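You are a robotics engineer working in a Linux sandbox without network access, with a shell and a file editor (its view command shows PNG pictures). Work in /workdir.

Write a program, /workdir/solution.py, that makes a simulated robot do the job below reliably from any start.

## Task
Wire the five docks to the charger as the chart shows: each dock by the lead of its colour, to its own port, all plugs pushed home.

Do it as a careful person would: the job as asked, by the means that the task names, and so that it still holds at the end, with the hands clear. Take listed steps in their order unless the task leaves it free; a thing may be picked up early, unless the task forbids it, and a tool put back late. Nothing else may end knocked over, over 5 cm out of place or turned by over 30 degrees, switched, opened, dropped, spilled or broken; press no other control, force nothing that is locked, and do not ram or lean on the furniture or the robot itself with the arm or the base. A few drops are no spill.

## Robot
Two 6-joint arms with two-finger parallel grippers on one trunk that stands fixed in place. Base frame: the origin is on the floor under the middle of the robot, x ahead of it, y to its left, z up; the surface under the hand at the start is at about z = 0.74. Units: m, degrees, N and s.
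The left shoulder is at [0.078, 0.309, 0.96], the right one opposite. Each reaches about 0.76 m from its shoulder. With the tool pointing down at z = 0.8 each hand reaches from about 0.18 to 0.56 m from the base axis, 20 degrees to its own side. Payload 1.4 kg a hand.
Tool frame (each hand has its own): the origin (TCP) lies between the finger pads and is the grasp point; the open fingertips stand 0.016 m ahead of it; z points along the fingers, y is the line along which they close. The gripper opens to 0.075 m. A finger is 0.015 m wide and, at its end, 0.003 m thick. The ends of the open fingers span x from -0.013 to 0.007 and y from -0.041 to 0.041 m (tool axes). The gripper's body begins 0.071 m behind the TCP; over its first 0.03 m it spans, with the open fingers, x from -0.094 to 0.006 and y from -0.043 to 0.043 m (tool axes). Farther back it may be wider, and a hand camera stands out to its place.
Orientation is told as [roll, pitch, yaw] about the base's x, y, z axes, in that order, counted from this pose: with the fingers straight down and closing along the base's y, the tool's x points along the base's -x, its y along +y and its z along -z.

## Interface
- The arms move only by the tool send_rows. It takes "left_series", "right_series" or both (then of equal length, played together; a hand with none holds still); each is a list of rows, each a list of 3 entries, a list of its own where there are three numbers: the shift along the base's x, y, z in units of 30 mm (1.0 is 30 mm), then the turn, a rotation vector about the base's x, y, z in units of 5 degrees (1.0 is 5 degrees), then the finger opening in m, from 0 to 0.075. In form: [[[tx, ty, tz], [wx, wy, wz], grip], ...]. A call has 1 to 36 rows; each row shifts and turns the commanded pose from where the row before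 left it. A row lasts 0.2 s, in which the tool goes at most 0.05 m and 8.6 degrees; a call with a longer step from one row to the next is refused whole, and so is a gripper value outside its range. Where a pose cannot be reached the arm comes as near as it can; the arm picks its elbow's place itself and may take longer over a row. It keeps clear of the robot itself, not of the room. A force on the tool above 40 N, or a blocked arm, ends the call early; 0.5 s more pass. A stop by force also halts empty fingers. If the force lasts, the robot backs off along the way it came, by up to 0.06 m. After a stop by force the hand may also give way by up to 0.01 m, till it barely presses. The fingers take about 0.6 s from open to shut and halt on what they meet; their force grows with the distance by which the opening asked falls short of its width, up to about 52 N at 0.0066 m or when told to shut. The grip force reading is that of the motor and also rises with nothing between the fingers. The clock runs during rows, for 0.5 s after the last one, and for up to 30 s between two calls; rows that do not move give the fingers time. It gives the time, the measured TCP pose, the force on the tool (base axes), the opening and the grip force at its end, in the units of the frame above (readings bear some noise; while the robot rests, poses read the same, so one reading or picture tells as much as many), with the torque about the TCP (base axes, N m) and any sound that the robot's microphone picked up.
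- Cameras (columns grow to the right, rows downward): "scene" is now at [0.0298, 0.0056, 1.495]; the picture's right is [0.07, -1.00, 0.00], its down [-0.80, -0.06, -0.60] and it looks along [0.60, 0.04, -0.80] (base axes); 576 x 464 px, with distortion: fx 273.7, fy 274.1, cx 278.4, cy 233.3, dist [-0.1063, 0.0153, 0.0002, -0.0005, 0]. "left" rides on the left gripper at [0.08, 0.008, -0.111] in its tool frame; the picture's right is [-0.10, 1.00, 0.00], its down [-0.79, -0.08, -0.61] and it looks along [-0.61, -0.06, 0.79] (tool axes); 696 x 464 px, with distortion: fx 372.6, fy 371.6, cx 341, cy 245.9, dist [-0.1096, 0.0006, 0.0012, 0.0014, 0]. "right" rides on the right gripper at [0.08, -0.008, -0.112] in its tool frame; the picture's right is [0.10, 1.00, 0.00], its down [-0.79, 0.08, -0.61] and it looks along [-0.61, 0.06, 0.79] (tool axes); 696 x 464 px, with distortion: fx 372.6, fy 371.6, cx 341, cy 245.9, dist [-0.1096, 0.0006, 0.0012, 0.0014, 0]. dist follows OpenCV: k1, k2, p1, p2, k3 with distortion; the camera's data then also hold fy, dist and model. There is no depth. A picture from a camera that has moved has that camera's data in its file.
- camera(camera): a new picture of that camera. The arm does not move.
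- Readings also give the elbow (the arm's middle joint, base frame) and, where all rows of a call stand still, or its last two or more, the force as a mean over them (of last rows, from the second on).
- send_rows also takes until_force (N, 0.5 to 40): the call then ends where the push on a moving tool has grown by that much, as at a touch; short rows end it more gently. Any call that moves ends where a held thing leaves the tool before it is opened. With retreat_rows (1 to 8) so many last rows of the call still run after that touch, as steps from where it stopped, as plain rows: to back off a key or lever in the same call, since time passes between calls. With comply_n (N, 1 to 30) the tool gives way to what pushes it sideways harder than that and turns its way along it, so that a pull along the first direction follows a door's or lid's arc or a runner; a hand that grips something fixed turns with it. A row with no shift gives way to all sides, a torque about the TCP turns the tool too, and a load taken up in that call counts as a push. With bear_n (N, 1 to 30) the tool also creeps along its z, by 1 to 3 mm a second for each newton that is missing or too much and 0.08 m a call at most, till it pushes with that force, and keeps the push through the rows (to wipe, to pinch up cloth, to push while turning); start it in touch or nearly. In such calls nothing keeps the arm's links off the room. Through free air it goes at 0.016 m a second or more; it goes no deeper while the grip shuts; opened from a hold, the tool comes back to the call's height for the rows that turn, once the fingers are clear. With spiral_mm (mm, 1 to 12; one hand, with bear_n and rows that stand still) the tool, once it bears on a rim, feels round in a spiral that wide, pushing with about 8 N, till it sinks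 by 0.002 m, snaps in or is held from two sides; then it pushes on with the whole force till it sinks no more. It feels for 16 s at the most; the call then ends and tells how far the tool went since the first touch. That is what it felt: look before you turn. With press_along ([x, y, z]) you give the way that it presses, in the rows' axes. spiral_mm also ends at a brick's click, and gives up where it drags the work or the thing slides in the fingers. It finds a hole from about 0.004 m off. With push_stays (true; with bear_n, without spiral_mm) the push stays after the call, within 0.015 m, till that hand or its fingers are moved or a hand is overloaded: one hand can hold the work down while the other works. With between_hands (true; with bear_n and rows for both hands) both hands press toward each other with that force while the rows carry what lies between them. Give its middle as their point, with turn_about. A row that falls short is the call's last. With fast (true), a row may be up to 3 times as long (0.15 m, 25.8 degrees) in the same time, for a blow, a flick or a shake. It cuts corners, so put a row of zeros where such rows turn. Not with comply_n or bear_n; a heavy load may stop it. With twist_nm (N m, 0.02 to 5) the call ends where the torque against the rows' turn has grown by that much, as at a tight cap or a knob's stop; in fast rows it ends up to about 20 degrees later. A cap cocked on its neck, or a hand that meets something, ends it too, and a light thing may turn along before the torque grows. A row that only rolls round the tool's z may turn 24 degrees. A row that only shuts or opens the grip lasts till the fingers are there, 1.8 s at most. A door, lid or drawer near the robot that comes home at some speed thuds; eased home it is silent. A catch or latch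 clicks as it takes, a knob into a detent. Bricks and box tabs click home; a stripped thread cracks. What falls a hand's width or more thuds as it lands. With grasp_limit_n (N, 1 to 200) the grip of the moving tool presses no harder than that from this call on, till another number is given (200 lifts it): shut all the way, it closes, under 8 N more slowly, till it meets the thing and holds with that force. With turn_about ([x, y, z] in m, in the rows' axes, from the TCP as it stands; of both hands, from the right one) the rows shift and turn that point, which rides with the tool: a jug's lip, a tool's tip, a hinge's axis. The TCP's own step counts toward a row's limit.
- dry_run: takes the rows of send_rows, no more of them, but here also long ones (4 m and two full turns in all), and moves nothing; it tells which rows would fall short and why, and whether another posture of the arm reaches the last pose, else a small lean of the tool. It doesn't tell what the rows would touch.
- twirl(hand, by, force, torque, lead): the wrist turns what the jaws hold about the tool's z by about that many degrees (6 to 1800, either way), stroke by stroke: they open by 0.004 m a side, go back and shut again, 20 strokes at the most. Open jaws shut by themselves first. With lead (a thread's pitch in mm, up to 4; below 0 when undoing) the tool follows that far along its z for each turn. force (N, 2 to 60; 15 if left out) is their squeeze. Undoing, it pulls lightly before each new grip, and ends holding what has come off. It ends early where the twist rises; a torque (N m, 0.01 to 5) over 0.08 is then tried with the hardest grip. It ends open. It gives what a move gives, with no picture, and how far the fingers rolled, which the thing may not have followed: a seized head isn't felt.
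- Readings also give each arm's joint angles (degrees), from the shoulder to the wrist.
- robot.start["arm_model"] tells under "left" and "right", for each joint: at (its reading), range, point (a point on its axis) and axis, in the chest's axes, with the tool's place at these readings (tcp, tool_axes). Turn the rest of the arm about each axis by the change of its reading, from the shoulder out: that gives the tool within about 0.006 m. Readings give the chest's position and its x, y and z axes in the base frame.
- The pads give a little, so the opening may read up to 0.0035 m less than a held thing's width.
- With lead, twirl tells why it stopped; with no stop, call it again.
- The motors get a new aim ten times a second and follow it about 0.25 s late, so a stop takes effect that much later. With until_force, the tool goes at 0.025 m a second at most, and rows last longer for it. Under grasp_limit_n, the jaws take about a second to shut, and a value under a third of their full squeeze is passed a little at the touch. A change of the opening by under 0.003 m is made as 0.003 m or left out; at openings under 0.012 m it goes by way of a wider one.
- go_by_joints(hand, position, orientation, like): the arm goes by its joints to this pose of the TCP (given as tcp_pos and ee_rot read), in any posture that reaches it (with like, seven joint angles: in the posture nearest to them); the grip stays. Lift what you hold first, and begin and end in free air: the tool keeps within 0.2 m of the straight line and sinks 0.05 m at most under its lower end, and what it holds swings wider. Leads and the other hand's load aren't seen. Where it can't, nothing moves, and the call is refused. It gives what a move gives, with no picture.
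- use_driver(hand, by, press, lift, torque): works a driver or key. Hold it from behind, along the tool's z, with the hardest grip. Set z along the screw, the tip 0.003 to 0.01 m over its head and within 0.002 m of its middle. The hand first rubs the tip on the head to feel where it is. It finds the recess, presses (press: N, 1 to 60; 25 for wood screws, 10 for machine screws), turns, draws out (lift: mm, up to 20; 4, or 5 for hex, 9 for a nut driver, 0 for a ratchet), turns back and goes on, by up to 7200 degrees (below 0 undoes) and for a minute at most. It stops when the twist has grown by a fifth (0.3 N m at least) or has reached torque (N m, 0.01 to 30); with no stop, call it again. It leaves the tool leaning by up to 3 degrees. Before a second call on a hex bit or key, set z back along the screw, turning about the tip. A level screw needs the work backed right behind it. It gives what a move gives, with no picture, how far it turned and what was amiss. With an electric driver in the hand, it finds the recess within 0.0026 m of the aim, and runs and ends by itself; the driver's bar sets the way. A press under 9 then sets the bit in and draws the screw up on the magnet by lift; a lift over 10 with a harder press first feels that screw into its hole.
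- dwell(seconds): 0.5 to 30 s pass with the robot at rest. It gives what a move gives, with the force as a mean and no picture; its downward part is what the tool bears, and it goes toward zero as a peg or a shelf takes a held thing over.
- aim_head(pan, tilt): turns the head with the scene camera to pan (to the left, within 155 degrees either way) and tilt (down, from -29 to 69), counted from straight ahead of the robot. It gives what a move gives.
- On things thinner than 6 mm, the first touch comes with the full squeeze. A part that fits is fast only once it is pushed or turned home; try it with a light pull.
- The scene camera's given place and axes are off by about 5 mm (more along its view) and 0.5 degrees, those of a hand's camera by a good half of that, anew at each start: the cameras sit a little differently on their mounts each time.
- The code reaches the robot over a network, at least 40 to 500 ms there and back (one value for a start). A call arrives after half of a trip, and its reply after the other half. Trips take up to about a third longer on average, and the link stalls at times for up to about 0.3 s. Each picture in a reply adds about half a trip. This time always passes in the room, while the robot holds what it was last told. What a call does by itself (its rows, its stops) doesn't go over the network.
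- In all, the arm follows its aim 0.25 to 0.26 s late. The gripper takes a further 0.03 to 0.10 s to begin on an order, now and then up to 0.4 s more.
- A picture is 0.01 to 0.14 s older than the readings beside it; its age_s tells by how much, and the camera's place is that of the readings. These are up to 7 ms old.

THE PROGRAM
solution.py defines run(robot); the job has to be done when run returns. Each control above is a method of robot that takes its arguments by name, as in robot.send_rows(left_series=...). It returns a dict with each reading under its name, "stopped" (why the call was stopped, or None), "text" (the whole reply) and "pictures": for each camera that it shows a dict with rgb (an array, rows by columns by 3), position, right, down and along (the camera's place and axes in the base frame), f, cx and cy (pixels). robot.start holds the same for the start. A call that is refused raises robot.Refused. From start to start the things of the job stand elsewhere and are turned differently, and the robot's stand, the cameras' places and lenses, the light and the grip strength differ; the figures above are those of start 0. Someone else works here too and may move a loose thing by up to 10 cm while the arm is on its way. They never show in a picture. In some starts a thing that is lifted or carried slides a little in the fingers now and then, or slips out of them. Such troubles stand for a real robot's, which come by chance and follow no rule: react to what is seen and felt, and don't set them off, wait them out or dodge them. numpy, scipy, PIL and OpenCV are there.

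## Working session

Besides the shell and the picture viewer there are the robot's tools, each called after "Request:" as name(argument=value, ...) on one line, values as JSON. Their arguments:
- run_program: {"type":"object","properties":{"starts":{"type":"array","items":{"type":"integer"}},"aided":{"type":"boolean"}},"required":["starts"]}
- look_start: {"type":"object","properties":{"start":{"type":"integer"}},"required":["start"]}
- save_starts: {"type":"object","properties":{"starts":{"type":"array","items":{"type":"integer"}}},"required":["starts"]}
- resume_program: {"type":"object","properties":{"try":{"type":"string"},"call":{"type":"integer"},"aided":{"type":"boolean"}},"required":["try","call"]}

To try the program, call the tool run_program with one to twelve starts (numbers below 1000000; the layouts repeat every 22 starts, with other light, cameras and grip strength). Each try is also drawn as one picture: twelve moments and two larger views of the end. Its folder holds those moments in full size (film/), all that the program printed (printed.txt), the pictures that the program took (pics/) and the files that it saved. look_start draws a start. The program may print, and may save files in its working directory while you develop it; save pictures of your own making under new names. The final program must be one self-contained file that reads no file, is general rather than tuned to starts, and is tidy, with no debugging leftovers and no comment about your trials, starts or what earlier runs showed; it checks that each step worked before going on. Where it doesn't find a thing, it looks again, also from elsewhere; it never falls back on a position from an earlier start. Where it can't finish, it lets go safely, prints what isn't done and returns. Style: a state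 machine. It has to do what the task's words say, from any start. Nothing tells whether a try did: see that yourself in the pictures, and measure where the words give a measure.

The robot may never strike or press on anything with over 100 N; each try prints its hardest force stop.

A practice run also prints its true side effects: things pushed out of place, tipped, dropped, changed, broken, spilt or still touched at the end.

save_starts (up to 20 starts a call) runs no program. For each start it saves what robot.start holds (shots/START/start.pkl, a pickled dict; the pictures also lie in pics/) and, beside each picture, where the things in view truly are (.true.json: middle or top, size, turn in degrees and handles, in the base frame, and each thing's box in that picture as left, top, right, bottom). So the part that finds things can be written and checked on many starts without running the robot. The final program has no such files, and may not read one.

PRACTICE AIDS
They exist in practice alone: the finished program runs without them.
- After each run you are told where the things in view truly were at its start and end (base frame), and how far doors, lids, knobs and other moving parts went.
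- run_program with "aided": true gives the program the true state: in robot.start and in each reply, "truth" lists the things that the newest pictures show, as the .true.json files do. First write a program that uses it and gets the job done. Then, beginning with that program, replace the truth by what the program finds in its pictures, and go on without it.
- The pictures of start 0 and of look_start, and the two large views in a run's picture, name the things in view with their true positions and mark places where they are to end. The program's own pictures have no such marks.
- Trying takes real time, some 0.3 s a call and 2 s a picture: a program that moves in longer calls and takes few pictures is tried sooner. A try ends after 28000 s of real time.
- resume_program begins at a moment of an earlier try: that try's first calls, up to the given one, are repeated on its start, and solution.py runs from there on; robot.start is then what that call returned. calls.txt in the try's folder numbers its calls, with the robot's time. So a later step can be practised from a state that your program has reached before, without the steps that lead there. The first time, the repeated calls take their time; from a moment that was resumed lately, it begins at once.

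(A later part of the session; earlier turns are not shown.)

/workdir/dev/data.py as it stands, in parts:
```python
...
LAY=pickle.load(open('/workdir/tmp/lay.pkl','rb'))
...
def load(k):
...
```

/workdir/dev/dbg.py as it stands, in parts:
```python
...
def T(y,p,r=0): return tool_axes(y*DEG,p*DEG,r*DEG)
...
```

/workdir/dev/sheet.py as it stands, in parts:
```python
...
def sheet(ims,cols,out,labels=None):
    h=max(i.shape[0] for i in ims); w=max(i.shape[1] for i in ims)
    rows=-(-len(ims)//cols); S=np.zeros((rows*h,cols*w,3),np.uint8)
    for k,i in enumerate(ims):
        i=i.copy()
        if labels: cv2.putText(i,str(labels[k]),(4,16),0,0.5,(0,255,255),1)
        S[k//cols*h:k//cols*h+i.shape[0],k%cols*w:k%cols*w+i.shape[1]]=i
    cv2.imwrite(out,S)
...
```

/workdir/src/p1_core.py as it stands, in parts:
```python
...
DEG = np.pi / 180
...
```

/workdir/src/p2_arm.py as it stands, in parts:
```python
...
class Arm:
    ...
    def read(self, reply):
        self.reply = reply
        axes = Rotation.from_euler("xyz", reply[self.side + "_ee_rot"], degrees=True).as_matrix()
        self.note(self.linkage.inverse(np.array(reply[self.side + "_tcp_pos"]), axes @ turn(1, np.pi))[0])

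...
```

```bash
cd /workdir && cat src/p7_job.py
```

```text
# ----------------------------------------------------------------------------
# The job as a state machine: each state does one step, checks it and names the next.
# ----------------------------------------------------------------------------

HEAD_POSES = [(0, 54), (18, 50), (-18, 50), (8, 44), (-8, 58)]
SURVEY_POSES = [(0, 28, 0, 0.24), (24, 36, -13, 0.21), (-24, 36, 13, 0.21), (0, 42, 0, 0.19)]
STAGES = np.stack(np.meshgrid(np.arange(0.27, 0.62, 0.015), np.arange(-0.66, 0.661, 0.03), [LYING],
                              indexing="ij"), -1)[:, :, 0]
HEADINGS = np.arange(-180, 180, 15) * DEG
LOOK_POSES = [(0, 0, 0, 0.2), (0, 12, 0, 0.2), (0, -12, 0, 0.2), (30, 0, 0, 0.2), (-30, 0, 0, 0.2),
              (0, 24, 0, 0.21), (0, 12, 0, 0.26), (0, 28, 0, 0.28), (0, 0, 0, 0.33)]
STROKES = [(18, 3), (21, 4), (24, 4)]           # newtons of push, degrees of rocking
MOST_TRIES = 12


class End:
    """One end of a lead and the socket it belongs in."""

    def __init__(self, lead, kind, socket, name):
        self.lead, self.kind, self.socket, self.name = lead, kind, socket, name
        self.other = self.plug = None
        self.seated, self.tries, self.tows = False, 0, 0

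    @property
    def home(self):
        return Plug(self.socket.point - EX * BODY / 2, 0, WIDTH[self.kind])

    @property
    def place(self):
        return self.home.centre if self.seated or self.plug is None else self.plug.centre

    def rank(self):
        """Leads that lie the right way round go first, each by the end that leaves less slack."""
        span = self.socket.point - self.other.socket.point
        return (self.tries // 5, not self.other.seated, (self.place - self.other.place) @ span < 0,
                length(span), -length(self.socket.point - self.other.place))


class Wiring:
    def __init__(self, robot):
        self.robot = robot
        self.arms = [Arm(robot, side) for side in SIDES]
        self.fixtures, self.ends, self.reach = [], [], {}
        self.grips = all_grips(self.arms)
        self.end = self.grip = self.hold = self.head_pose = None
        self.looks = self.setbacks = 0

    def run(self):
        state = self.find_layout
        while state:
            try:
                state = state()
            except (Setback, self.robot.Refused) as trouble:
                print(f"{state.__name__}: {trouble}")
                self.setbacks += 1
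                state = self.recover if self.setbacks < 60 else self.report

    # -- helpers

    def fixed(self):
        return self.fixtures + [box(end.socket.point, [-0.04, -0.009, -0.006], [0, 0.009, 0.006])
                                for end in self.ends if end.seated]

    def obstacles(self, arm):
        return self.fixed() + [box(other.pose[0], [-0.14, -0.09, -0.02], [0.11, 0.09, 0.3])
                               for other in self.arms if other is not arm]

    def go(self, arm, pose):
        anchor = self.end.other.place if self.hold is not None and self.end.other.seated else None
        arm.travel(*route(arm, pose, self.obstacles(arm), anchor))
        arm.settle()

    def park(self, arms):
        for arm in arms:
            place = np.array([0.22, 0.5 * np.sign(arm.linkage.base[1]), 1.0])
            if length(arm.pose[0] - place) > 0.02:
                self.go(arm, (place, tool_axes(0, 0)))

    def head_view(self, number):
        pan, tilt = pose = HEAD_POSES[number % len(HEAD_POSES)]
        if pose != self.head_pose:
            self.robot.aim_head(pan=pan, tilt=tilt)
            self.head_pose = pose
        return View(self.robot.camera(camera="scene")["pictures"]["scene"])

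    def look_at(self, arm, point, poses):
        """A hand's view of a point from the first pose that has room, if any has."""
        origin, camera = arm.camera_in_tool()
        for yaw, pitch, roll, distance in poses:
            axes = tool_axes(yaw * DEG, pitch * DEG, roll * DEG)
            tcp = point - axes @ (origin + distance * camera @ [0, -np.sin(17 * DEG), np.cos(17 * DEG)])
            if room(arm, tcp, axes, arm.grip, self.obstacles(arm)) > 0.026:
                self.go(arm, (tcp, axes))
                return arm.look()
        return None

    def cover(self, view, lead):
        return self.eyes[view.arm].cover(view, lead)

    # -- states: finding things

    def find_layout(self):
        self.park(self.arms)
        self.looks += 1
        head = self.head_view(self.looks - 1)
        charger, docks, self.white = find_fixtures(head)
        self.fixtures = fixture_boxes(charger, docks)
        self.survey = Survey(self.arms, head, charger, docks)
        return self.measure_sockets

    def measure_sockets(self):
        survey, views = self.survey, {arm: [] for arm in self.arms}
        for arm in self.arms:
            docks = sorted(survey.docks, key=lambda dock: abs(dock.point[1] - arm.linkage.base[1]))
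            docks = [dock for dock in docks if dock is docks[0] or dock.point[1] * arm.linkage.base[1] > 0]
            for target in docks + [survey.ports[COUNT // 2]]:
                for yaw, pitch, roll, distance in SURVEY_POSES:
                    view = self.look_at(arm, target.point, [(yaw * share, pitch - lower, roll, distance)
                                                            for share in (1, 0.6, 0.3) for lower in (0, 8, 16, 24)])
                    if view is None:
                        continue
                    group = [target] if target.in_dock else survey.ports
                    reach = 0.015 if not target.in_dock else 0.025 if len(views[arm]) > 1 else 0.042
                    if survey.sight(arm, view, group, reach):
                        views[arm].append(view)
                        survey.fit()
                        survey.sight(arm, view, [s for s in survey.docks if s not in group], 0.008)
            if len(views[arm]) < 4:
                raise Setback(f"the {arm.side} hand sees too few sockets")
            survey.find_fingertips(arm, views[arm])
            self.park([arm])
        survey.fit()
        if min(len(socket.sightings) for socket in survey.sockets) < 2:
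            raise Setback("a socket was not found")
        for socket in survey.sockets:
            socket.learn_face()
        feet = np.array([socket.point for socket in survey.sockets]) - EZ * (SOCKET_HEIGHT - TABLE)
        self.fixtures = fixture_boxes(feet[COUNT + COUNT // 2], feet[:COUNT])
        self.survey_views = views
        return self.read_chart

    def read_chart(self):
        survey, names, numbers, tints = self.survey, [], [], []
        for number in range(len(HEAD_POSES)):
            head = self.head_view(number)
            rows = next(filter(None, (chart_rows(board, self.white) for board in chart_boards(head, self.white))), None)
            if rows is None:
                continue
            tints.append([row[0] for row in rows])
            names.append(likeness([row[1] for row in rows], [dock.label for dock in survey.docks], (110, 16)))
            numbers.append(likeness([row[2] for row in rows], [port.label for port in survey.ports], (16, 22)))
            (docks, sure_name), (ports, sure_number) = best_match(np.mean(names, 0)), best_match(np.mean(numbers, 0))
            if min(sure_name, sure_number) > 0.18 / len(names):
                break
        else:
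            raise Setback("the chart cannot be read")
        colours = np.mean(tints, 0)
        self.eyes = {"head": Eye(self.white, table_tint(survey.head)[0], colours)}
        for arm, views in self.survey_views.items():
            faces = [view.sample(view.rgb, face_grid(dock.point - EZ * 0.008, 0.02, 0.008, 0))
                     for dock in survey.docks for owner, view, _ in dock.sightings if owner is arm]
            self.eyes[arm] = Eye(np.median(tint(faces), (0, 1, 2)), np.median([table_tint(v)[0] for v in views], 0), colours)
        for lead, (dock, port) in enumerate(zip(docks, ports)):
            name = colour_name(colours[lead])
            print(f"chart: the {name} lead joins dock {dock + 1} and port {port + 1}, from the left")
            flat = End(lead, "flat", survey.ports[port], f"the {name} lead's charger plug")
            small = End(lead, "small", survey.docks[dock], f"the {name} lead's dock plug")
            flat.other, small.other = small, flat
            self.ends += [flat, small]
        self.looks = 0
        return self.choose

    def choose(self):
        """Looks the table over and picks the plug to deal with next."""
        self.park(self.arms)
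        self.table = Tabletop(self.survey.place_head(self.head_view(self.looks)), self.eyes["head"], self.fixed())
        for flat, small in zip(self.ends[::2], self.ends[1::2]):
            ends = [end for end in (small, flat) if not end.seated]
            plugs = sorted(self.table.plugs[flat.lead][:len(ends)], key=lambda plug: plug.width)
            for end, plug in itertools.zip_longest(ends, plugs):
                end.plug = plug
        ends = [end for end in self.ends if not end.seated and end.tries < MOST_TRIES]
        if not ends:
            return self.report
        self.end = min(ends, key=End.rank)
        self.end.tries += 1
        return self.locate

    def locate(self):
        """Finds the plug exactly, from above."""
        end = self.end
        if end.plug is None:
            self.looks += 1
            raise Setback(f"{end.name} is not in view")
        arm = (self.best_grip(end) or [None])[0]
        arm = arm.arm if arm else None
        for arm in sorted(self.arms, key=lambda other: (other is not arm, abs(other.linkage.base[1] - end.place[1]))):
            self.park([other for other in self.arms if other is not arm])
            view = self.look_at(arm, end.place, LOOK_POSES)
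            plugs = plugs_in_view(view, self.cover(view, end.lead), end.place, 0.08) if view else []
            if plugs:
                plug = min(plugs, key=lambda plug: length(plug.centre - end.place) + 0.1 * (plug.kind != end.kind))
                if plug.kind != end.kind and not end.other.seated:
                    end.plug, self.end = end.other.plug, end.other
                self.end.plug = plug
                return self.plan
        raise Setback(f"{end.name} is not where it was seen")

    # -- choosing a grip

    def open_grips(self, plug):
        boxes = self.fixed()
        return (grip for grip in self.grips if grip.room(plug.centre, plug.yaw, boxes) > 0.004)

    def reach_map(self, grip):
        """Where on the table, and at which headings, a grip has room."""
        key = grip.arm, grip.pitch, grip.roll
        if key not in self.reach:
            plain = Grip(grip.arm, grip.pitch, roll=grip.roll)
            self.reach[key] = np.stack([plain.room(STAGES, yaw, self.fixtures) for yaw in HEADINGS], -1) > 0.008
        return np.roll(self.reach[key], len(HEADINGS) // 2 * grip.flipped, -1)

    def pushers(self, end):
        """The arms that can push a plug into this socket."""
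        def fit(arm):
            return min(room(arm, *Grip(arm, pitch).pose(end.home.centre - EX * back, 0), 0.03, self.fixtures)
                       for pitch in PUSH_PITCH + np.array([-4, 4]) * DEG for back in (0, 0.022))
        return [arm for arm in self.arms if fit(arm) > 0] or [max(self.arms, key=fit)]

    def best_grip(self, end, tow=False):
        """A grip for a plug, with the place to set it down if it cannot go home in that grip."""
        plug, pushers = end.plug, self.pushers(end)
        grips = list(self.open_grips(plug))
        for grip in grips:
            if grip.can_push and grip.arm in pushers and not tow:
                return grip, None
        moves, from_other = STAGES - plug.centre, STAGES - end.other.place
        cells = tuple(np.moveaxis(((STAGES - MAP[0, 0]) / CELL).round().astype(int)[..., :2], -1, 0))
        others = np.delete(self.table.shares, end.lead, -1).max(-1) < 0.3
        clear = cv2.distanceTransform(others.astype(np.uint8), cv2.DIST_L2, 3)[cells] * CELL
        cost = (length(moves) + 0.5 * (-moves @ plug.axes[:, 0]).clip(0) + 8 * (0.025 - clear).clip(0)
                + 20 * (0.06 - self.table.inland[cells]).clip(0))
        if tow:
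            cost += 20 * (max(length(plug.centre - end.other.place), LEASH + 0.04) + 0.07 - length(from_other)).clip(0)
            cost = cost[..., None] + STAGES[..., :1]
        else:
            cost += 0.5 * length(STAGES - end.home.centre)
            cost += 20 * (length(from_other) - LEASH + 0.03).clip(0) * end.other.seated
            ready = np.max([ndimage.uniform_filter(self.reach_map(Grip(arm, PUSH_PITCH)) * 1.0, (3, 3, 5),
                                                   mode=("constant", "constant", "wrap")) for arm in pushers], 0)
            cost = cost[..., None] + 1.5 * (1 - ready)
        cost = cost + 0.02 * abs(wrap(HEADINGS - np.arctan2(from_other[..., 1:2], from_other[..., :1])))
        options = []
        for grip in [grip for grip in grips if not grip.roll] or grips:
            if sum(other.arm is grip.arm and other.flipped == grip.flipped and other.pitch < grip.pitch for other in grips) < 2:
                turns = abs(wrap(HEADINGS + np.pi * grip.flipped) - wrap(plug.yaw + np.pi * grip.flipped))
                total = np.where(self.reach_map(grip) & (turns < 170 * DEG), cost + 0.04 * turns + 0.03 * grip.pitch, np.inf)
                for at in zip(*np.unravel_index(np.argsort(total, None)[:40], total.shape)):
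                    if np.isfinite(total[at]) and grip.room(STAGES[at[:2]], HEADINGS[at[2]], self.fixed()) > 0.006:
                        options.append((total[at], grip, Plug(STAGES[at[:2]], HEADINGS[at[2]], plug.width)))
                        break
        return min(options, key=lambda option: option[0])[1:] if options else None

    def plan(self):
        end, other = self.end, self.end.other
        self.towing = (not other.seated and other.plug is not None and end.tows < 3
                       and not any(self.open_grips(other.plug)))
        choice = self.best_grip(end, self.towing)
        if choice is None:
            if other.seated or other.plug is None or self.towing:
                raise Setback(f"no room to take {end.name}")
            self.end = other
            return self.locate
        self.grip, self.stage = choice
        end.tows += self.towing
        return self.grasp

    # -- states: handling a plug

    def refit(self, view, guess, doubt):
        plug, error = fit_plug(guess, doubt, [(view, self.cover(view, self.end.lead))])
        if error > 0.25:
            raise Setback(f"{self.end.name} does not show where it should")
        return plug

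    def grasp(self):
        end, grip, arm = self.end, self.grip, self.grip.arm
        self.park([other for other in self.arms if other is not arm])
        arm.grip = WIDTH[end.kind] + 0.016
        tcp, axes = grip.pose(end.plug.centre, end.plug.yaw)
        self.go(arm, (tcp + EZ * HOVER, axes))
        arm.move((tcp + EZ * 0.025, axes), step=0.015)
        plug = self.refit(arm.look(), end.plug, [0.0003, 0.005, 0.002, 3 * DEG, 0.001, 1 * DEG])
        tcp, axes = grip.pose(plug.centre, plug.yaw)
        arm.move((tcp + EZ * 0.015, axes), (tcp, axes), step=0.008, free=False)
        arm.set_grip(0, 4)
        plug.centre += arm.pose[1][:, 1] * ((arm.pose[0] - plug.centre) @ arm.pose[1][:, 1])
        self.hold = Hold(plug, arm.pose)
        if abs(arm.width + 0.001 - WIDTH[end.kind]) > 0.002:
            raise Setback(f"the fingers closed to {arm.width} m on {end.name}")
        arm.move((arm.pose[0] + EZ * 0.04, axes), step=0.015, free=False)
        return self.set_aside if self.stage else self.carry

    def put_down(self, arm, tcp, axes):
        self.go(arm, (tcp + EZ * 0.04, axes))
        arm.move((tcp + EZ * 0.001, axes), step=0.012, free=False)
        self.hold = None
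        arm.set_grip(arm.width + 0.016)
        arm.move((tcp + EZ * HOVER, axes), step=0.02)

    def set_aside(self):
        self.put_down(self.grip.arm, *self.grip.pose(self.stage.centre, self.stage.yaw))
        self.end.plug = self.stage
        self.end.tries += 1
        return self.choose if self.towing or self.end.tries > MOST_TRIES else self.locate

    def see_hold(self):
        """Looks how the plug sits in the hand; gives the view and the plug in it."""
        view = self.grip.arm.look()
        plug = self.refit(view, self.hold.plug(view.tool), [0.0003, 0.002, 0.003, 2 * DEG, 0.001, 6 * DEG])
        self.hold = Hold(plug, view.tool)
        return view, plug

    def facing(self, tip):
        """The tool's pose that holds the plug straight with its tip at a point."""
        axes = tool_axes(0, np.clip(self.hold.level_pitch, *PITCH_RANGE))
        return tip - axes @ (self.hold.centre + self.hold.axes[:, 0] * NOSE), axes

    def back_off(self, tcp, axes, most):
        """How far, up to some most, the hand has room to draw back from a pose."""
        arm = self.grip.arm
        backs = np.arange(most, 0.005, -0.003)
        return backs[np.argmax(np.r_[room(arm, tcp - np.outer(backs[:-1], EX), axes, 0.02, self.fixtures) > 0, True])]

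    def carry(self):
        arm = self.grip.arm
        self.see_hold()
        self.strokes = 0
        tcp, axes = self.facing(self.end.socket.point)
        self.go(arm, (tcp - EX * self.back_off(tcp, axes, 0.03) + EZ * 0.01, axes))
        return self.align

    def miss(self):
        """How far the plug's tip is from the socket, as the hand's camera sees it."""
        socket = self.end.socket
        view, plug = self.see_hold()
        near = [other for other in self.survey.sockets if other.in_dock == socket.in_dock
                and length(other.point - socket.point) < 0.04]
        hidden = (self.eyes[view.arm].shares(blur(view.rgb, 1)).max(-1) > 0.35).astype(np.float32)
        shift, score = face_shift(view, near, hidden)
        if score < 0.3:
            raise Setback(f"the socket for {self.end.name} does not show")
        return plug.tip - socket.point - shift

    def align(self):
        """Taps the socket's face with the plug's tip till it lands in the socket's mouth."""
        arm, point = self.grip.arm, self.end.socket.point
        tcp, axes = self.facing(point)
        back = self.back_off(tcp, axes, 0.02)
        for tap in range(10):
            arm.move((tcp - EX * back, axes), step=0.012, free=False)
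            arm.travel(np.linspace(tcp - EX * back * 0.8, tcp + EX * 0.002, 6), np.array([axes] * 6),
                       force=(np.outer([0, 0, 0, 0, 1, 2.5], EX), point), hold=3)
            miss = self.miss() * [0, 1, 1]
            if abs(miss).max() < 0.001 + 0.00005 * tap:
                self.aim = tcp, axes
                return self.push
            if tap == 0:
                short = np.clip(arm.pose[0][0] - tcp[0], -0.005, 0.005)
                miss -= short * (EX + EZ * 0.7 * (short > 0))
            tcp = tcp - miss * (1 if abs(miss).max() > 0.003 else 0.7)
        raise Setback(f"{self.end.name} does not come to its socket")

    def push(self):
        """Pushes in strokes of growing force till the plug snaps home."""
        arm, point = self.grip.arm, self.end.socket.point
        tcp, axes = self.aim
        mouth = self.hold.plug(arm.pose).tip[0]
        for force, rocking in STROKES:
            arm.heard.clear()
            self.strokes += 1
            pushes = np.r_[np.linspace(0.25, 1, 8), np.ones(6), 0.7, 0.4, 0.1, 0] * force
            rocks = turn(1, np.r_[np.zeros(7), np.sin(np.arange(1, 7) * np.pi / 3), np.zeros(5)] * rocking * DEG)
            arm.follow(point + rocks @ (tcp - point) + EX * 0.006, rocks @ axes, (np.outer(pushes, EX), point), hold=0)
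            if any("snap" in sound for sound in arm.heard):
                return self.release
            if abs(self.miss()[1:]).max() > 0.002 and self.hold.plug(arm.pose).tip[0] < mouth + 0.003:
                break
        if self.strokes < 7:
            return self.align
        raise Setback(f"{self.end.name} does not snap home")

    def release(self):
        arm = self.grip.arm
        tcp, axes = arm.pose
        arm.follow(tcp[None], axes[None], hold=2, free=False)
        self.hold, self.end.seated = None, True
        arm.set_grip(arm.width + 0.012)
        arm.move((tcp + [-0.01, 0, 0.045], axes), step=0.02, free=False)
        arm.settle()
        print(f"{self.end.name} is home")
        return self.choose

    # -- states: trouble and the end

    def recover(self):
        """Sets down what a hand holds, and frees both hands."""
        try:
            if self.hold is not None:
                arm = self.grip.arm
                tcp, axes = arm.pose
                if tcp[2] > TABLE + 0.022:
                    arm.move((tcp - EX * self.back_off(tcp, axes, 0.03), axes), step=0.012, free=False)
                    arm.settle()
                    plug = self.hold.plug(arm.pose)
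                    tcp, axes = arm.pose
                    if arm.width > 0.004:
                        self.put_down(arm, tcp - EZ * (plug.centre[2] - LYING), axes)
        except (Setback, self.robot.Refused) as trouble:
            print(f"recover: {trouble}")
        self.hold = None
        for arm in self.arms:
            if arm.grip < 0.005:
                arm.set_grip(arm.width + 0.016)
            if arm.pose[0][2] < TABLE + HOVER:
                arm.move((arm.pose[0] + EZ * 0.045, arm.pose[1]), step=0.015, free=False)
            arm.settle()
        return self.choose if self.ends else self.find_layout

    def report(self):
        left = [end.name for end in self.ends if not end.seated] if self.ends else ["all the wiring"]
        print("not done: " + ", ".join(left) if left else "all five docks are wired")


def run(robot):
    Wiring(robot).run()
```

```bash
cd /workdir && cat dev/hooks.py dev/cheat.py dev/dbg.py dev/brief.py dev/data.py dev/ed.py tmp/u3.py tmp/u1.py; ls runs
```

```text
import time, traceback
LOG=[]
def TR(w,end):
    return w.robot.truth.get(f"{end.name.split()[1]} {end.kind} plug")
def cmp(w,end,p):
    t=TR(w,end)
    if not t: return 'no truth'
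    d=(p.centre-np.array(t['centre']))@turn(2,p.yaw)*1e3
    return 'at %s yaw %.0f | err %s yaw %.1f tilt %.1f (true %d) w %.1f'%(p.centre.round(3),p.yaw/DEG,d.round(1),wrap(p.yaw-(t['yaw']+90)*DEG)/DEG,p.tilt/DEG-(t['tilt']-90),t['tilt']-90,p.width*1e3)
def slim(v):
    u=copy.copy(v); u.arm=v.arm.side; u.rgb=cv2.imencode('.png',v.rgb)[1]; return u.__dict__
_fit=fit_plug
def fit_plug(g,d,s):
    p,e=_fit(g,d,s); fit_plug.err=e; return p,e
_fs=face_shift
def face_shift(*a):
    r=_fs(*a); face_shift.r=r; return r
class Dev(Wiring):
    def run(self):
        self.t0=time.time()
        for name in 'find_layout measure_sockets read_chart choose locate plan grasp set_aside carry align push release recover report search inspect'.split():
            if hasattr(self,name): setattr(self,name,self.logged(name,getattr(self,name)))
        try: Wiring.run(self)
        except Exception: say(traceback.format_exc()); raise
        finally:
            keep=dict(log=LOG,models={a.side:a.model for a in self.arms},start={k:v for k,v in self.robot.start.items()})
            if self.ends:
                keep['eyes']={getattr(k,'side',k):e.__dict__ for k,e in self.eyes.items()}
                keep['sockets']=[dict(point=s.point,face=s.face,in_dock=s.in_dock) for s in self.survey.sockets]
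            pickle.dump(keep,open('log.pkl','wb'))
            say('END calls',self.robot.n,'real %.0f'%(time.time()-self.t0),'cpu %.0f'%time.process_time(),'setbacks',self.setbacks,'seated',sum(e.seated for e in self.ends))
    def logged(self,name,f):
        def g():
            say('--',name,'#%d'%self.robot.n,'t=%.0f'%self.robot.clock,self.end.name if self.end else '')
            try: r=f()
            except (Setback,self.robot.Refused) as t:
                say('!! SETBACK',t); raise
            e=self.end
            if name=='measure_sockets': say(np.array([s.point for s in self.survey.sockets[:6]]).round(4).tolist(),[len(s.sightings) for s in self.survey.sockets])
            if name in('choose','locate') and e and e.plug and r.__name__!='report': say('   ',e.name,cmp(self,e,e.plug))
            if name=='plan' and r.__name__=='grasp':
                g=self.grip; say('    grip',g.arm.side,round(g.pitch/DEG),'flip'*g.flipped,round(g.roll/DEG),'stage',self.stage and (self.stage.centre[:2],round(self.stage.yaw/DEG)),'tow'*self.towing)
            if name=='grasp': say('    width',self.grip.arm.width,'hold',(self.hold.centre*1e3).round(1))
            return r
        g.__name__=name
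        return g
    def refit(self,view,guess,doubt):
        rec=dict(view=slim(view),guess=guess.__dict__.copy(),lead=self.end.lead,kind=self.end.kind,truth=TR(self,self.end),n=self.robot.n,held=self.hold is not None,socket=self.end.socket.point); LOG.append(rec)
        try: p=Wiring.refit(self,view,guess,doubt)
        except Setback: say('    refit failed %.2f'%fit_plug.err,cmp(self,self.end,guess)); raise
        rec['plug']=p.__dict__.copy(); h=Hold(p,view.tool)
        say('    refit #%d %.2f'%(self.robot.n,fit_plug.err),cmp(self,self.end,p),'| hold',(h.centre*1e3).round(1),'lp %.0f'%(h.level_pitch/DEG)); return p
    def miss(self):
        m=Wiring.miss(self); t=TR(self,self.end); true=None
        if t:
            tip=np.array(t['centre'])+0.023*np.array([1,np.sin((t['yaw']+90)*DEG),np.sin((t['tilt']-90)*DEG)])
            s=self.end.socket.point; D=getattr(self,'D',None)
            if D is None:
                c=self.survey.ports[2].point-[.565,-.005,0]; D=self.D=np.r_[np.round(c[:2]/.05)*.05,0]
            S=np.array([[.485,.38],[.485,.29],[.565,-.25],[.485,-.39],[.485,-.48]]+[[.565,.067-.036*k] for k in range(5)])
            S=np.c_[S,[.774]*10]+D; true=((tip-S[length(S-s).argmin()])*1e3).round(1)
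        say('      miss',(m*1e3).round(1),'true',true,'shift',(face_shift.r[0]*1e3).round(1),'score %.2f'%face_shift.r[1],'F',self.grip.arm.reply[self.grip.arm.side+'_contact_force']); return m
def run(robot):
    Dev(Rec(robot)).run()

class Cheat(Dev):
    def see_hold(self):
        view=self.grip.arm.look(); t=TR(self,self.end); p=self.hold.plug(view.tool)
        LOG.append(dict(view=slim(view),guess=p.__dict__.copy(),lead=self.end.lead,kind=self.end.kind,truth=t,n=self.robot.n,held=True,socket=self.end.socket.point))
        say('    hold #%d'%self.robot.n,cmp(self,self.end,p))
        p.tilt=(t['tilt']-90)*DEG; self.hold=Hold(p,view.tool)
        return view,p
    def miss(self):
        try: Dev.miss(self)
        except Setback as e: say('   (miss failed)',e)
        t=TR(self,self.end); tip=np.array(t['centre'])+0.023*np.array([1,np.sin((t['yaw']+90)*DEG),np.sin((t['tilt']-90)*DEG)])
        c=self.survey.ports[2].point-[.565,-.005,0]; D=np.r_[np.round(c[:2]/.05)*.05,0]
        S=np.array([[.485,.38],[.485,.29],[.565,-.25],[.485,-.39],[.485,-.48]]+[[.565,.067-.036*k] for k in range(5)])
        S=np.c_[S,[.774]*10]+D
        return (tip-S[length(S-self.end.socket.point).argmin()])*0.99
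def run(robot):
    Cheat(Rec(robot)).run()

import pickle, copy
np.set_printoptions(precision=4,suppress=True,linewidth=220)
def say(*a): print(*a,file=open('say.txt','a'))
class Rec:
    """robot wrapper: counts calls, keeps truth"""
    def __init__(s,robot): s.r=robot; s.start=robot.start; s.Refused=robot.Refused; s.n=0; s.clock=0; s.truth={}; s.log=[]; s.pics=[]
    def __getattr__(s,name):
        f=getattr(s.r,name)
        def g(**k):
            r=f(**k); s.n+=1; s.clock=r.get('clock',s.clock)
            for t in r.get('truth') or []: s.truth[t['name']]=t
            if r.get('stopped'): say('STOP',r['stopped'])
            if r.get('heard'): say('HEARD',r['heard'])
            return r
        return g
def tr(robot,name):
    t=robot.truth.get(name)
    if t: say('   truth',name,t['centre'],t['yaw'],t['tilt'])
    return t
def go(A,p,R,tag='go',**k):
    p=np.array(p,float); A.move((p,R),**k); rep(A,p,R,tag)
def rep(A,p,R,tag):
    pp,RR=A.pose; say(tag,A.side,'#%d'%A.robot.n,p,'err',((pp-p)*1e3).round(1),(spin_between(RR,R)/DEG).round(1),'F',A.reply[A.side+'_contact_force'],'w',A.width)
def T(y,p,r=0): return tool_axes(y*DEG,p*DEG,r*DEG)
CAL0={'left': [-0.000715, -0.013241, 0.008592, -0.010227, 0.003539, -0.018569, 0.003173, -0.001595, 0.000231, -0.004638, -0.014363, -0.000589, 0.004551, 0.001162, 0.001274, 0.00384, 0.001396, 0.000524, 0.0, 0.001745, 0.0, -0.0, 0.001242, 0.000614, 0.005619, 0.000425, 0.0], 'right': [-0.001831, -0.015819, -0.002902, 0.088681, -0.005294, 0.072135, 0.028257, -0.003252, -0.004753, -3e-05, -0.010557, -0.000781, -9.1e-05, 0.002093, 0.001332, 0.00384, 0.001396, 0.000524, 0.0, 0.001745, 0.0, 0.0, 0.001738, 0.003448, 0.007808, -0.000311, 0.0]}
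import sys,re
# brief.py run [from_call] [to_call]
L=open(f'/workdir/runs/{sys.argv[1]}/say.txt').read().split('\n')
lo=int(sys.argv[2]) if len(sys.argv)>2 else 0; hi=int(sys.argv[3]) if len(sys.argv)>3 else 1e9
n=0; out=''
for l in L:
    m=re.match(r'-- (\w+) #(\d+)',l)
    if m: n=int(m[2])
    if not lo<=n<=hi: continue
    l=re.sub(r"the (\w+) lead's (\w)\w+ plug",lambda m:m[1][0].upper()+{'d':'s','c':'f'}[m[2]],l)
    l=re.sub(r' +',' ',l).replace('[ ','[').replace(' ]',']')
    l=re.sub(r'stopped in row (\d+) \((\w)\w+ hand\): ',r'r\1 \2 ',l); l=re.sub(r' \(the readings.*|; the commanded.*','',l)
    if l.startswith('--'): l=re.sub(r' t=\d+.*','',l); out+='\n'+l[3:]+':'
    elif '-v' not in sys.argv and l.startswith(' hold #'): pass
    elif '-v' not in sys.argv and l.startswith(' miss'): out+=' '+re.search(r'true (\[.*?\]|None)',l)[1]
    else: out+=' '+l
print(out)
import pickle,sys,glob,os
for f in sorted(glob.glob('/workdir/src/p*.py')): exec(compile(open(f).read(),f,'exec'))
sys.path.insert(0,'/workdir/dev')
from sheet import sheet
np.set_printoptions(precision=4,suppress=True,linewidth=200)
LAY=pickle.load(open('/workdir/tmp/lay.pkl','rb'))
STARTS=[1,2,3,4,6,8,9,10,13,17]
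class Fake:
    def __init__(s,start): s.start=start
def load(k):
    D=pickle.load(open(f'/workdir/runs/024_start{k}/data.pkl','rb')); out=dict(scene=[],left=[],right=[],d=D['d'],start=D['start'])
    out['arms']={s:Arm(Fake(D['start']),s) for s in SIDES}
    for s,tag,p in D['log']:
        p['rgb']=cv2.imdecode(p['rgb'],1)
        if s=='scene': v=View(p)
        else:
            v=View.__new__(View); v.__dict__.update(p); out['arms'][s].place(v)
        v.tag=tag; out[s].append(v)
    return out
def bgr(a): return np.ascontiguousarray(a[...,::-1])
def loadlog(run):
    D=pickle.load(open(f'/workdir/runs/{run}/log.pkl','rb'))
    D['arms']={s:Arm(Fake(D['start']),s) for s in SIDES}
    for s in SIDES: D['arms'][s].model=D['models'][s]
    D['eye']={}
    for k,e in D.get('eyes',{}).items():
        D['eye'][k]=Eye.__new__(Eye); D['eye'][k].__dict__.update(e)
    def mk(d):
        p=Plug.__new__(Plug); p.__dict__.update(d); return p
    for r in D['log']:
        v=View.__new__(View); v.__dict__.update(r['view']); v.rgb=cv2.imdecode(v.rgb,1); r['side']=v.arm; v.arm=D['arms'].get(v.arm); r['view']=v
        for k in('guess','plug'):
            if k in r: r[k]=mk(r[k])
    return D
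def crop(v,point,half=60,z=4,img=None,plugs=()):
    img=v.rgb if img is None else img
    c=v.project(point).round().astype(int)
    M=np.array([[z,0,-z*(c[0]-half)],[0,z,-z*(c[1]-half)]],float)
    out=cv2.warpAffine(img,M,(2*half*z,2*half*z),flags=cv2.INTER_CUBIC)
    out=bgr(out) if out.ndim==3 else cv2.cvtColor((out.clip(0,1)*255).astype(np.uint8),cv2.COLOR_GRAY2BGR)
    for p,col in plugs:
        for part in (SIGNS*np.array([BODY,p.width,THICK])/2,BOOT):
            uv=(v.project(p.centre+part@p.axes.T)-c+half)*z
            cv2.polylines(out,[cv2.convexHull(uv.round().astype(np.int32))],True,col,1)
    return out
def sub(f,a,b,n=1):
    f='/workdir/'+f; s=open(f).read(); assert a in s,(f,a); open(f,'w').write(s.replace(a,b,n))
def between(f,a,b,new):
    f='/workdir/'+f; s=open(f).read(); i=s.index(a); j=s.index(b,i+1) if b else len(s); open(f,'w').write(s[:i]+new+s[j:])
exec(open('/workdir/dev/data.py').read())
S0=np.c_[np.array([[.485,.38],[.485,.29],[.565,-.25],[.485,-.39],[.485,-.48]]+[[.565,.067-.036*k] for k in range(5)]),[.774]*10]
ims=[];lab=[];rows=[]
for run in sys.argv[1:]:
  D=loadlog(run); k=int(run.split('start')[1])%22; S=S0+np.r_[LAY[k]['d'][:2],0]
  socks=[]
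  for s in D['sockets']:
      o=Socket(s['point'],s['in_dock']); o.face=s['face']; socks.append(o)
  for r in D['log']:
    if not r['held'] or not r['truth']: continue
    v=r['view']; eye=D['eye'][r['side']]; g=r['guess']; t=r['truth']; tcp,axes=v.tool
    yaw,roll,dip=Rotation.from_matrix(axes).as_euler('ZXY'); 
    g=Plug(g.centre,np.arctan2(-axes[0,1],axes[1,1]),WIDTH[r['kind']],0,np.arcsin(axes[2,1])); 
    h=Hold(g,v.tool); g.tilt=(43*DEG-h.level_pitch)*-1
    p,e=fit_plug(v,eye.cover(v,r['lead']),g,[0,.001,.003,0,.0003],True); q=fit_tilt(v,eye,r['lead'],p)
    line='%s %d %s%d e %.2f w %.1f tilt %.1f true %d hy %.1f'%(run[-2:],r['n'],r['kind'][0],r['lead'],e,p.width*1e3,q.tilt/DEG,t['tilt']-90,Hold(q,v.tool).centre[1]*1e3)
    so=min(socks,key=lambda s:length(s.point-r['socket']))
    tip=np.array(t['centre'])+0.023*np.array([1,np.sin((t['yaw']+90)*DEG),np.sin((t['tilt']-90)*DEG)]); true=tip-S[length(S-so.point).argmin()]
    bad=abs(q.tilt/DEG-t['tilt']+90)>2.5
    if length(true)<0.012:
        near=[o for o in socks if o.in_dock==so.in_dock and length(o.point-so.point)<0.04]
        shift,score=face_shift(v,near,eye.masks(v).max(-1).astype(np.float32))
        m=v.on_plane(v.project(q.tip),0,so.point[0])-so.point-shift
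        line+=' | miss err %s true %s sc %.2f'%(((m-true)*1e3).round(1)[1:],(true*1e3).round(1),score); rows.append([*(m-true)[1:]*1e3,q.tilt/DEG-t['tilt']+90,true[0]*1e3,r['kind']=='flat',r['side']=='left'])
        bad|=abs((m-true)[1:]).max()>0.0012
    if bad: print(line); ims.append(crop(v,q.centre,45,2,plugs=[(q,(0,255,255))])); lab.append(r['n'])
rows=np.array(rows); rows=rows[rows[:,3]<2.5]
for f in(0,1):
  for l in (0,1):
    x=rows[(rows[:,4]==f)&(rows[:,5]==l),:3]; print('flat' if f else 'small','left' if l else 'right',len(x),np.median(x,0).round(2),x.std(0).round(2))
if ims: sheet(ims[:32],8,'/workdir/tmp/a.png',lab)
exec(open('/workdir/dev/data.py').read())
ims=[];lab=[]
for arg in sys.argv[1:]:
  run,ns=arg.split(':'); D=loadlog(run); ns=list(map(int,ns.split(',')))
  for r in D['log']:
    if r['n'] in ns:
        v=r['view']; p=r.get('plug',r['guess']); cov=D['eye'][r['side']].cover(v,r['lead'])
        ims+= [crop(v,p.centre,60,2),crop(v,p.centre,60,2,cov,[(p,(0,0,255))])]; lab+=[r['n']]*2
sheet(ims,6,'/workdir/tmp/a.png',lab)
003_start18
004_start0
005_start0
005_start5
006_start0
007_start0
008_start0
009_start0
010_start0
011_start0
012_start0
013_start0
014_start0
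015_start0
015_start11
016_start0
016_start11
017_start0
018_start0
019_start0
020_start0
021_start0
022_start0
023_start1
023_start3
024_start1
024_start10
024_start13
024_start17
024_start2
024_start3
024_start4
024_start6
024_start8
024_start9
025_start9
026_start9
027_start0
028_start0
029_start0
029_start1
029_start2
029_start3
```

```bash
cd /workdir && ls shots/0 shots/0/pics runs/029_start1 && cat dev/sheet.py && python3 - <<'E'
import pickle
L=pickle.load(open('tmp/lay.pkl','rb'))
print(type(L), L[0].keys())
print(L[0])
E
cat shots/0/pics/000_scene.true.json | head -c 2500
```

```text
runs/029_start1:
calls.txt
film
film.png
log.pkl
pics
printed.txt
say.txt
solution.py

shots/0:
pics
start.pkl

shots/0/pics:
000_left.json
000_left.png
000_left.true.json
000_right.json
000_right.png
000_right.true.json
000_scene.json
000_scene.png
000_scene.true.json
import sys,cv2,numpy as np
def sheet(ims,cols,out,labels=None):
    h=max(i.shape[0] for i in ims); w=max(i.shape[1] for i in ims)
    rows=-(-len(ims)//cols); S=np.zeros((rows*h,cols*w,3),np.uint8)
    for k,i in enumerate(ims):
        i=i.copy()
        if labels: cv2.putText(i,str(labels[k]),(4,16),0,0.5,(0,255,255),1)
        S[k//cols*h:k//cols*h+i.shape[0],k%cols*w:k%cols*w+i.shape[1]]=i
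    cv2.imwrite(out,S)
if __name__=='__main__':
    fs=sys.argv[2:]
    ims=[cv2.imread(f) for f in fs]
    ims=[i[::-1,::-1] if 'scene' not in f and 'film' not in f else i for i,f in zip(ims,fs)]
    sheet(ims,int(sys.argv[1]),'/workdir/tmp/a.png',[f.split('/')[-1] for f in fs])
<class 'dict'> dict_keys(['d', 'T'])
{'d': array([0., 0.]), 'T': {'blue lead': {'name': 'blue lead', 'centre': [0.449, -0.026, 0.743], 'corners': [[0.45, 0.197, 0.745], [0.455, -0.249, 0.747], [0.455, -0.249, 0.747], [0.45, 0.197, 0.745]], 'top_z': 0.747, 'box': [311, 204, 683, 235]}, 'blue flat plug': {'name': 'blue flat plug', 'centre': [0.45, 0.218, 0.745], 'size': [0.017, 0.011, 0.046], 'yaw': -1.0, 'tilt': 90, 'foot_top_z': [0.74, 0.751], 'box': [681, 222, 711, 238]}, 'blue small plug': {'name': 'blue small plug', 'centre': [0.456, -0.27, 0.746], 'size': [0.013, 0.011, 0.046], 'yaw': -178.0, 'tilt': 87, 'foot_top_z': [0.74, 0.753], 'box': [269, 212, 311, 227]}, 'green lead': {'name': 'green lead', 'centre': [0.451, -0.186, 0.744], 'corners': [[0.398, -0.403, 0.745], [0.398, -0.403, 0.745], [0.513, 0.028, 0.747], [0.513, 0.028, 0.747]], 'top_z': 0.747, 'box': [159, 166, 543, 270]}, 'green flat plug': {'name': 'green flat plug', 'centre': [0.519, 0.048, 0.746], 'size': [0.017, 0.011, 0.046], 'yaw': -17.0, 'tilt': 87, 'foot_top_z': [0.74, 0.753], 'box': [541, 264, 574, 284]}, 'green small plug': {'name': 'green small plug', 'centre': [0.393, -0.422, 0.745], 'size': [0.013, 0.011, 0.044], 'yaw': 166.0, 'tilt': 90, 'foot_top_z': [0.74, 0.751], 'box': [120, 151, 163, 173]}, 'pink lead': {'name': 'pink lead', 'centre': [0.514, -0.037, 0.742], 'corners': [[0.516, 0.188, 0.745], [0.511, -0.262, 0.745], [0.511, -0.262, 0.745], [0.516, 0.188, 0.745]], 'top_z': 0.745, 'box': [301, 258, 655, 277]}, 'pink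 flat plug': {'name': 'pink flat plug', 'centre': [0.516, 0.209, 0.745], 'size': [0.017, 0.011, 0.046], 'yaw': 0.0, 'tilt': 90, 'foot_top_z': [0.74, 0.751], 'box': [652, 267, 683, 281]}, 'pink small plug': {'name': 'pink small plug', 'centre': [0.511, -0.283, 0.745], 'size': [0.013, 0.011, 0.046], 'yaw': 180.0, 'tilt': 90, 'foot_top_z': [0.74, 0.751], 'box': [262, 254, 301, 269]}, 'yellow lead': {'name': 'yellow lead', 'centre': [0.332, -0.012, 0.742], 'corners': [[0.343, 0.213, 0.745], [0.321, -0.236, 0.745], [0.321, -0.236, 0.745], [0.343, 0.213, 0.745]], 'top_z': 0.745, 'box': [324, 88, 727, 151]}, 'yellow flat plug': {'name': 'yellow flat plug', 'centre': [0.344, 0.234, 0.745], 'size': [0.017, 0.011, 0.046], 'yaw': -3.0, 'tilt': 90, 'foot_top_z': [0.74, 0.751], 'box': [723, 140, 750, 164]}, 'yellow small plug': {'name': 'yellow small plug', 'centre': [0.32, -0.258, 0.745], 'size': [0.013, 0.011, 0.046], 'yaw': 177.0, 'tilt': 90, 'foot_top_z': [0.74, 0.751], 'box': [273, 79, 325, 97]}, 'red lead': {'name': 'red lead', 'centre': [0.389, -0.079, 0.742], 'corners': [[0.401, 0.146, 0.745], [0.378, -0.304, 0.745], [0.378, -0.304, 0.745], [0.401, 0.146, 0.745]], 'top_z': 0.745, 'box': [254, 147, 667, 192]}, 'red flat plug': {'name': 'red flat plug', 'centre': [0.402, 0.167, 0.745], 'size': [0.017, 0.011, 0.046], 'yaw': -3.0, 'tilt': 90, 'foot_top_z': [0.74, 0.751], 'box': [664, 182, 698, 202]}, 'red small plug': {'name': 'red small plug', 'centre': [0.377, -0.323, 0.745], 'size': [0.013, 0.011, 0.044], 'yaw': 177.0, 'tilt': 90, 'foot_top_z': [0.74, 0.751], 'box': [211, 139, 255, 157]}, 'cordless toothbrush': {'name': 'cordless toothbrush', 'centre': [0.533, 0.38, 0.883], 'size': [0.035, 0.035, 0.17], 'yaw': -90.0, 'tilt': 0, 'foot_top_z': [0.798, 0.968]}}}
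{"time_s": 0.0, "things": [{"name": "blue lead", "centre": [0.449, -0.026, 0.743], "corners": [[0.45, 0.197, 0.745], [0.455, -0.249, 0.747], [0.455, -0.249, 0.747], [0.45, 0.197, 0.745]], "top_z": 0.747, "box": [228, 263, 369, 274]}, {"name": "blue flat plug", "centre": [0.45, 0.218, 0.745], "size": [0.017, 0.011, 0.046], "yaw": -1.0, "tilt": 90, "foot_top_z": [0.74, 0.751], "box": [214, 261, 228, 267]}, {"name": "blue small plug", "centre": [0.456, -0.27, 0.746], "size": [0.013, 0.011, 0.046], "yaw": -178.0, "tilt": 87, "foot_top_z": [0.74, 0.753], "box": [369, 269, 383, 274]}, {"name": "green lead", "centre": [0.451, -0.186, 0.744], "corners": [[0.398, -0.403, 0.745], [0.398, -0.403, 0.745], [0.513, 0.028, 0.747], [0.513, 0.028, 0.747]], "top_z": 0.747, "box": [282, 250, 421, 293]}, {"name": "green flat plug", "centre": [0.519, 0.048, 0.746], "size": [0.017, 0.011, 0.046], "yaw": -17.0, "tilt": 87, "foot_top_z": [0.74, 0.753], "box": [269, 246, 283, 253]}, {"name": "green small plug", "centre": [0.393, -0.422, 0.745], "size": [0.013, 0.011, 0.044], "yaw": 166.0, "tilt": 90, "foot_top_z": [0.74, 0.751], "box": [421, 289, 435, 296]}, {"name": "pink lead", "centre": [0.514, -0.037, 0.742], "corners": [[0.516, 0.188, 0.745], [0.511, -0.262, 0.745], [0.511, -0.262, 0.745], [0.516, 0.188, 0.745]], "top_z": 0.745, "box": [234, 246, 370, 258]}, {"name": "pink flat plug", "centre": [0.516, 0.209, 0.745], "size": [0.017, 0.011, 0.046], "yaw": 0.0, "tilt": 90, "foot_top_z": [0.74, 0.751], "box": [221, 243, 234, 250]}, {"name": "pink small plug", "centre": [0.511, -0.283, 0.745], "size": [0.013, 0.011, 0.046], "yaw": 180.0, "tilt": 90, "foot_top_z": [0.74, 0.751]}, {"name": "yellow lead", "centre": [0.332, -0.012, 0.742], "corners": [[0.343, 0.213, 0.745], [0.321, -0.236, 0.745],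 [0.321, -0.236, 0.745], [0.343, 0.213, 0.745]], "top_z": 0.745, "box": [216, 294, 370, 314]}, {"name": "yellow flat plug", "centre": [0.344, 0.234, 0.745], "size": [0.017, 0.011, 0.046], "yaw": -3.0, "tilt": 90, "foot_top_z": [0.74, 0.751], "box": [201, 291, 216, 298]}, {"name": "yellow small plug", "centre": [0.32, -0.258, 0.745], "size": [0.013, 0.011, 0.046], "yaw": 177.0, "tilt": 90, "foot_top_z": [0.74, 0.751], "box": [370, 310, 385, 317]}, {"name": "red lead", "centre": [0.389, -0.079, 0.742], "corners": [[0.401, 0.146, 0.745], [0.378, -0.304, 0.745], [0.378, -0.304, 0.745], [0.401, 0.146, 0.745]], "top_z": 0.745, "box": [242, 278, 390, 297]}, {"name": "red flat plug", "centre": [0.40
```

View /workdir/start0/pics/000_scene.png

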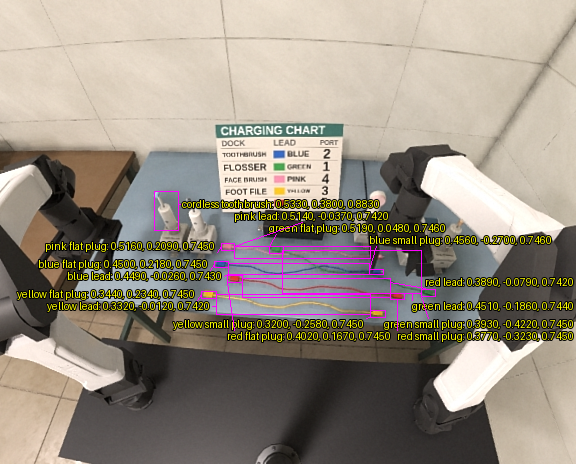

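```bash
cd /workdir && cat > tmp/draw.py <<'E'
exec(open('/workdir/dev/data.py').read())
COL=dict(blue=(255,80,0),green=(0,170,0),pink=(200,120,255),yellow=(0,200,230),red=(0,0,220))
S0=np.array([[.485,.38],[.485,.29],[.565,-.25],[.485,-.39],[.485,-.48]]+[[.565,.067-.036*k] for k in range(5)])
ims=[]
for k in range(22):
    im=np.full((170,520,3),255,np.uint8); d=LAY[k]['d'][:2]; T=LAY[k]['T']
    def P(p): return (int(260-(p[1]-d[1])*400),int(160-(p[0]-d[0]-0.26)*400))
    cv2.rectangle(im,P(d+[.28,.62]),P(d+[.7,-.62]),(200,200,200),1)
    for s in S0[:5]: cv2.rectangle(im,P(s+d+[0,.037]),P(s+d+[.09,-.037]),(0,0,0),1)
    cv2.rectangle(im,P(S0[7]+d+[0,.097]),P(S0[7]+d+[.09,-.097]),(0,0,0),1)
    for c,col in COL.items():
        f,s=T.get(c+' flat plug'),T.get(c+' small plug')
        if f and s: cv2.line(im,P(f['centre']),P(s['centre']),col,1)
        for p,w in((f,6),(s,4)):
            if p:
                u=np.array([np.cos((p['yaw']+90)*DEG),np.sin((p['yaw']+90)*DEG),0]); cv2.line(im,P(p['centre']-u*.02),P(p['centre']+u*.02),col,w)
    ims.append(im)
sheet(ims,3,'/workdir/tmp/a.png',['%d %s'%(k,LAY[k]['d'][:2]) for k in range(22)])
E
sed -i 's/(0,255,255),1)$/(0,140,255),1)/' dev/sheet.py; python3 tmp/draw.py
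```

```text
(no output)
```

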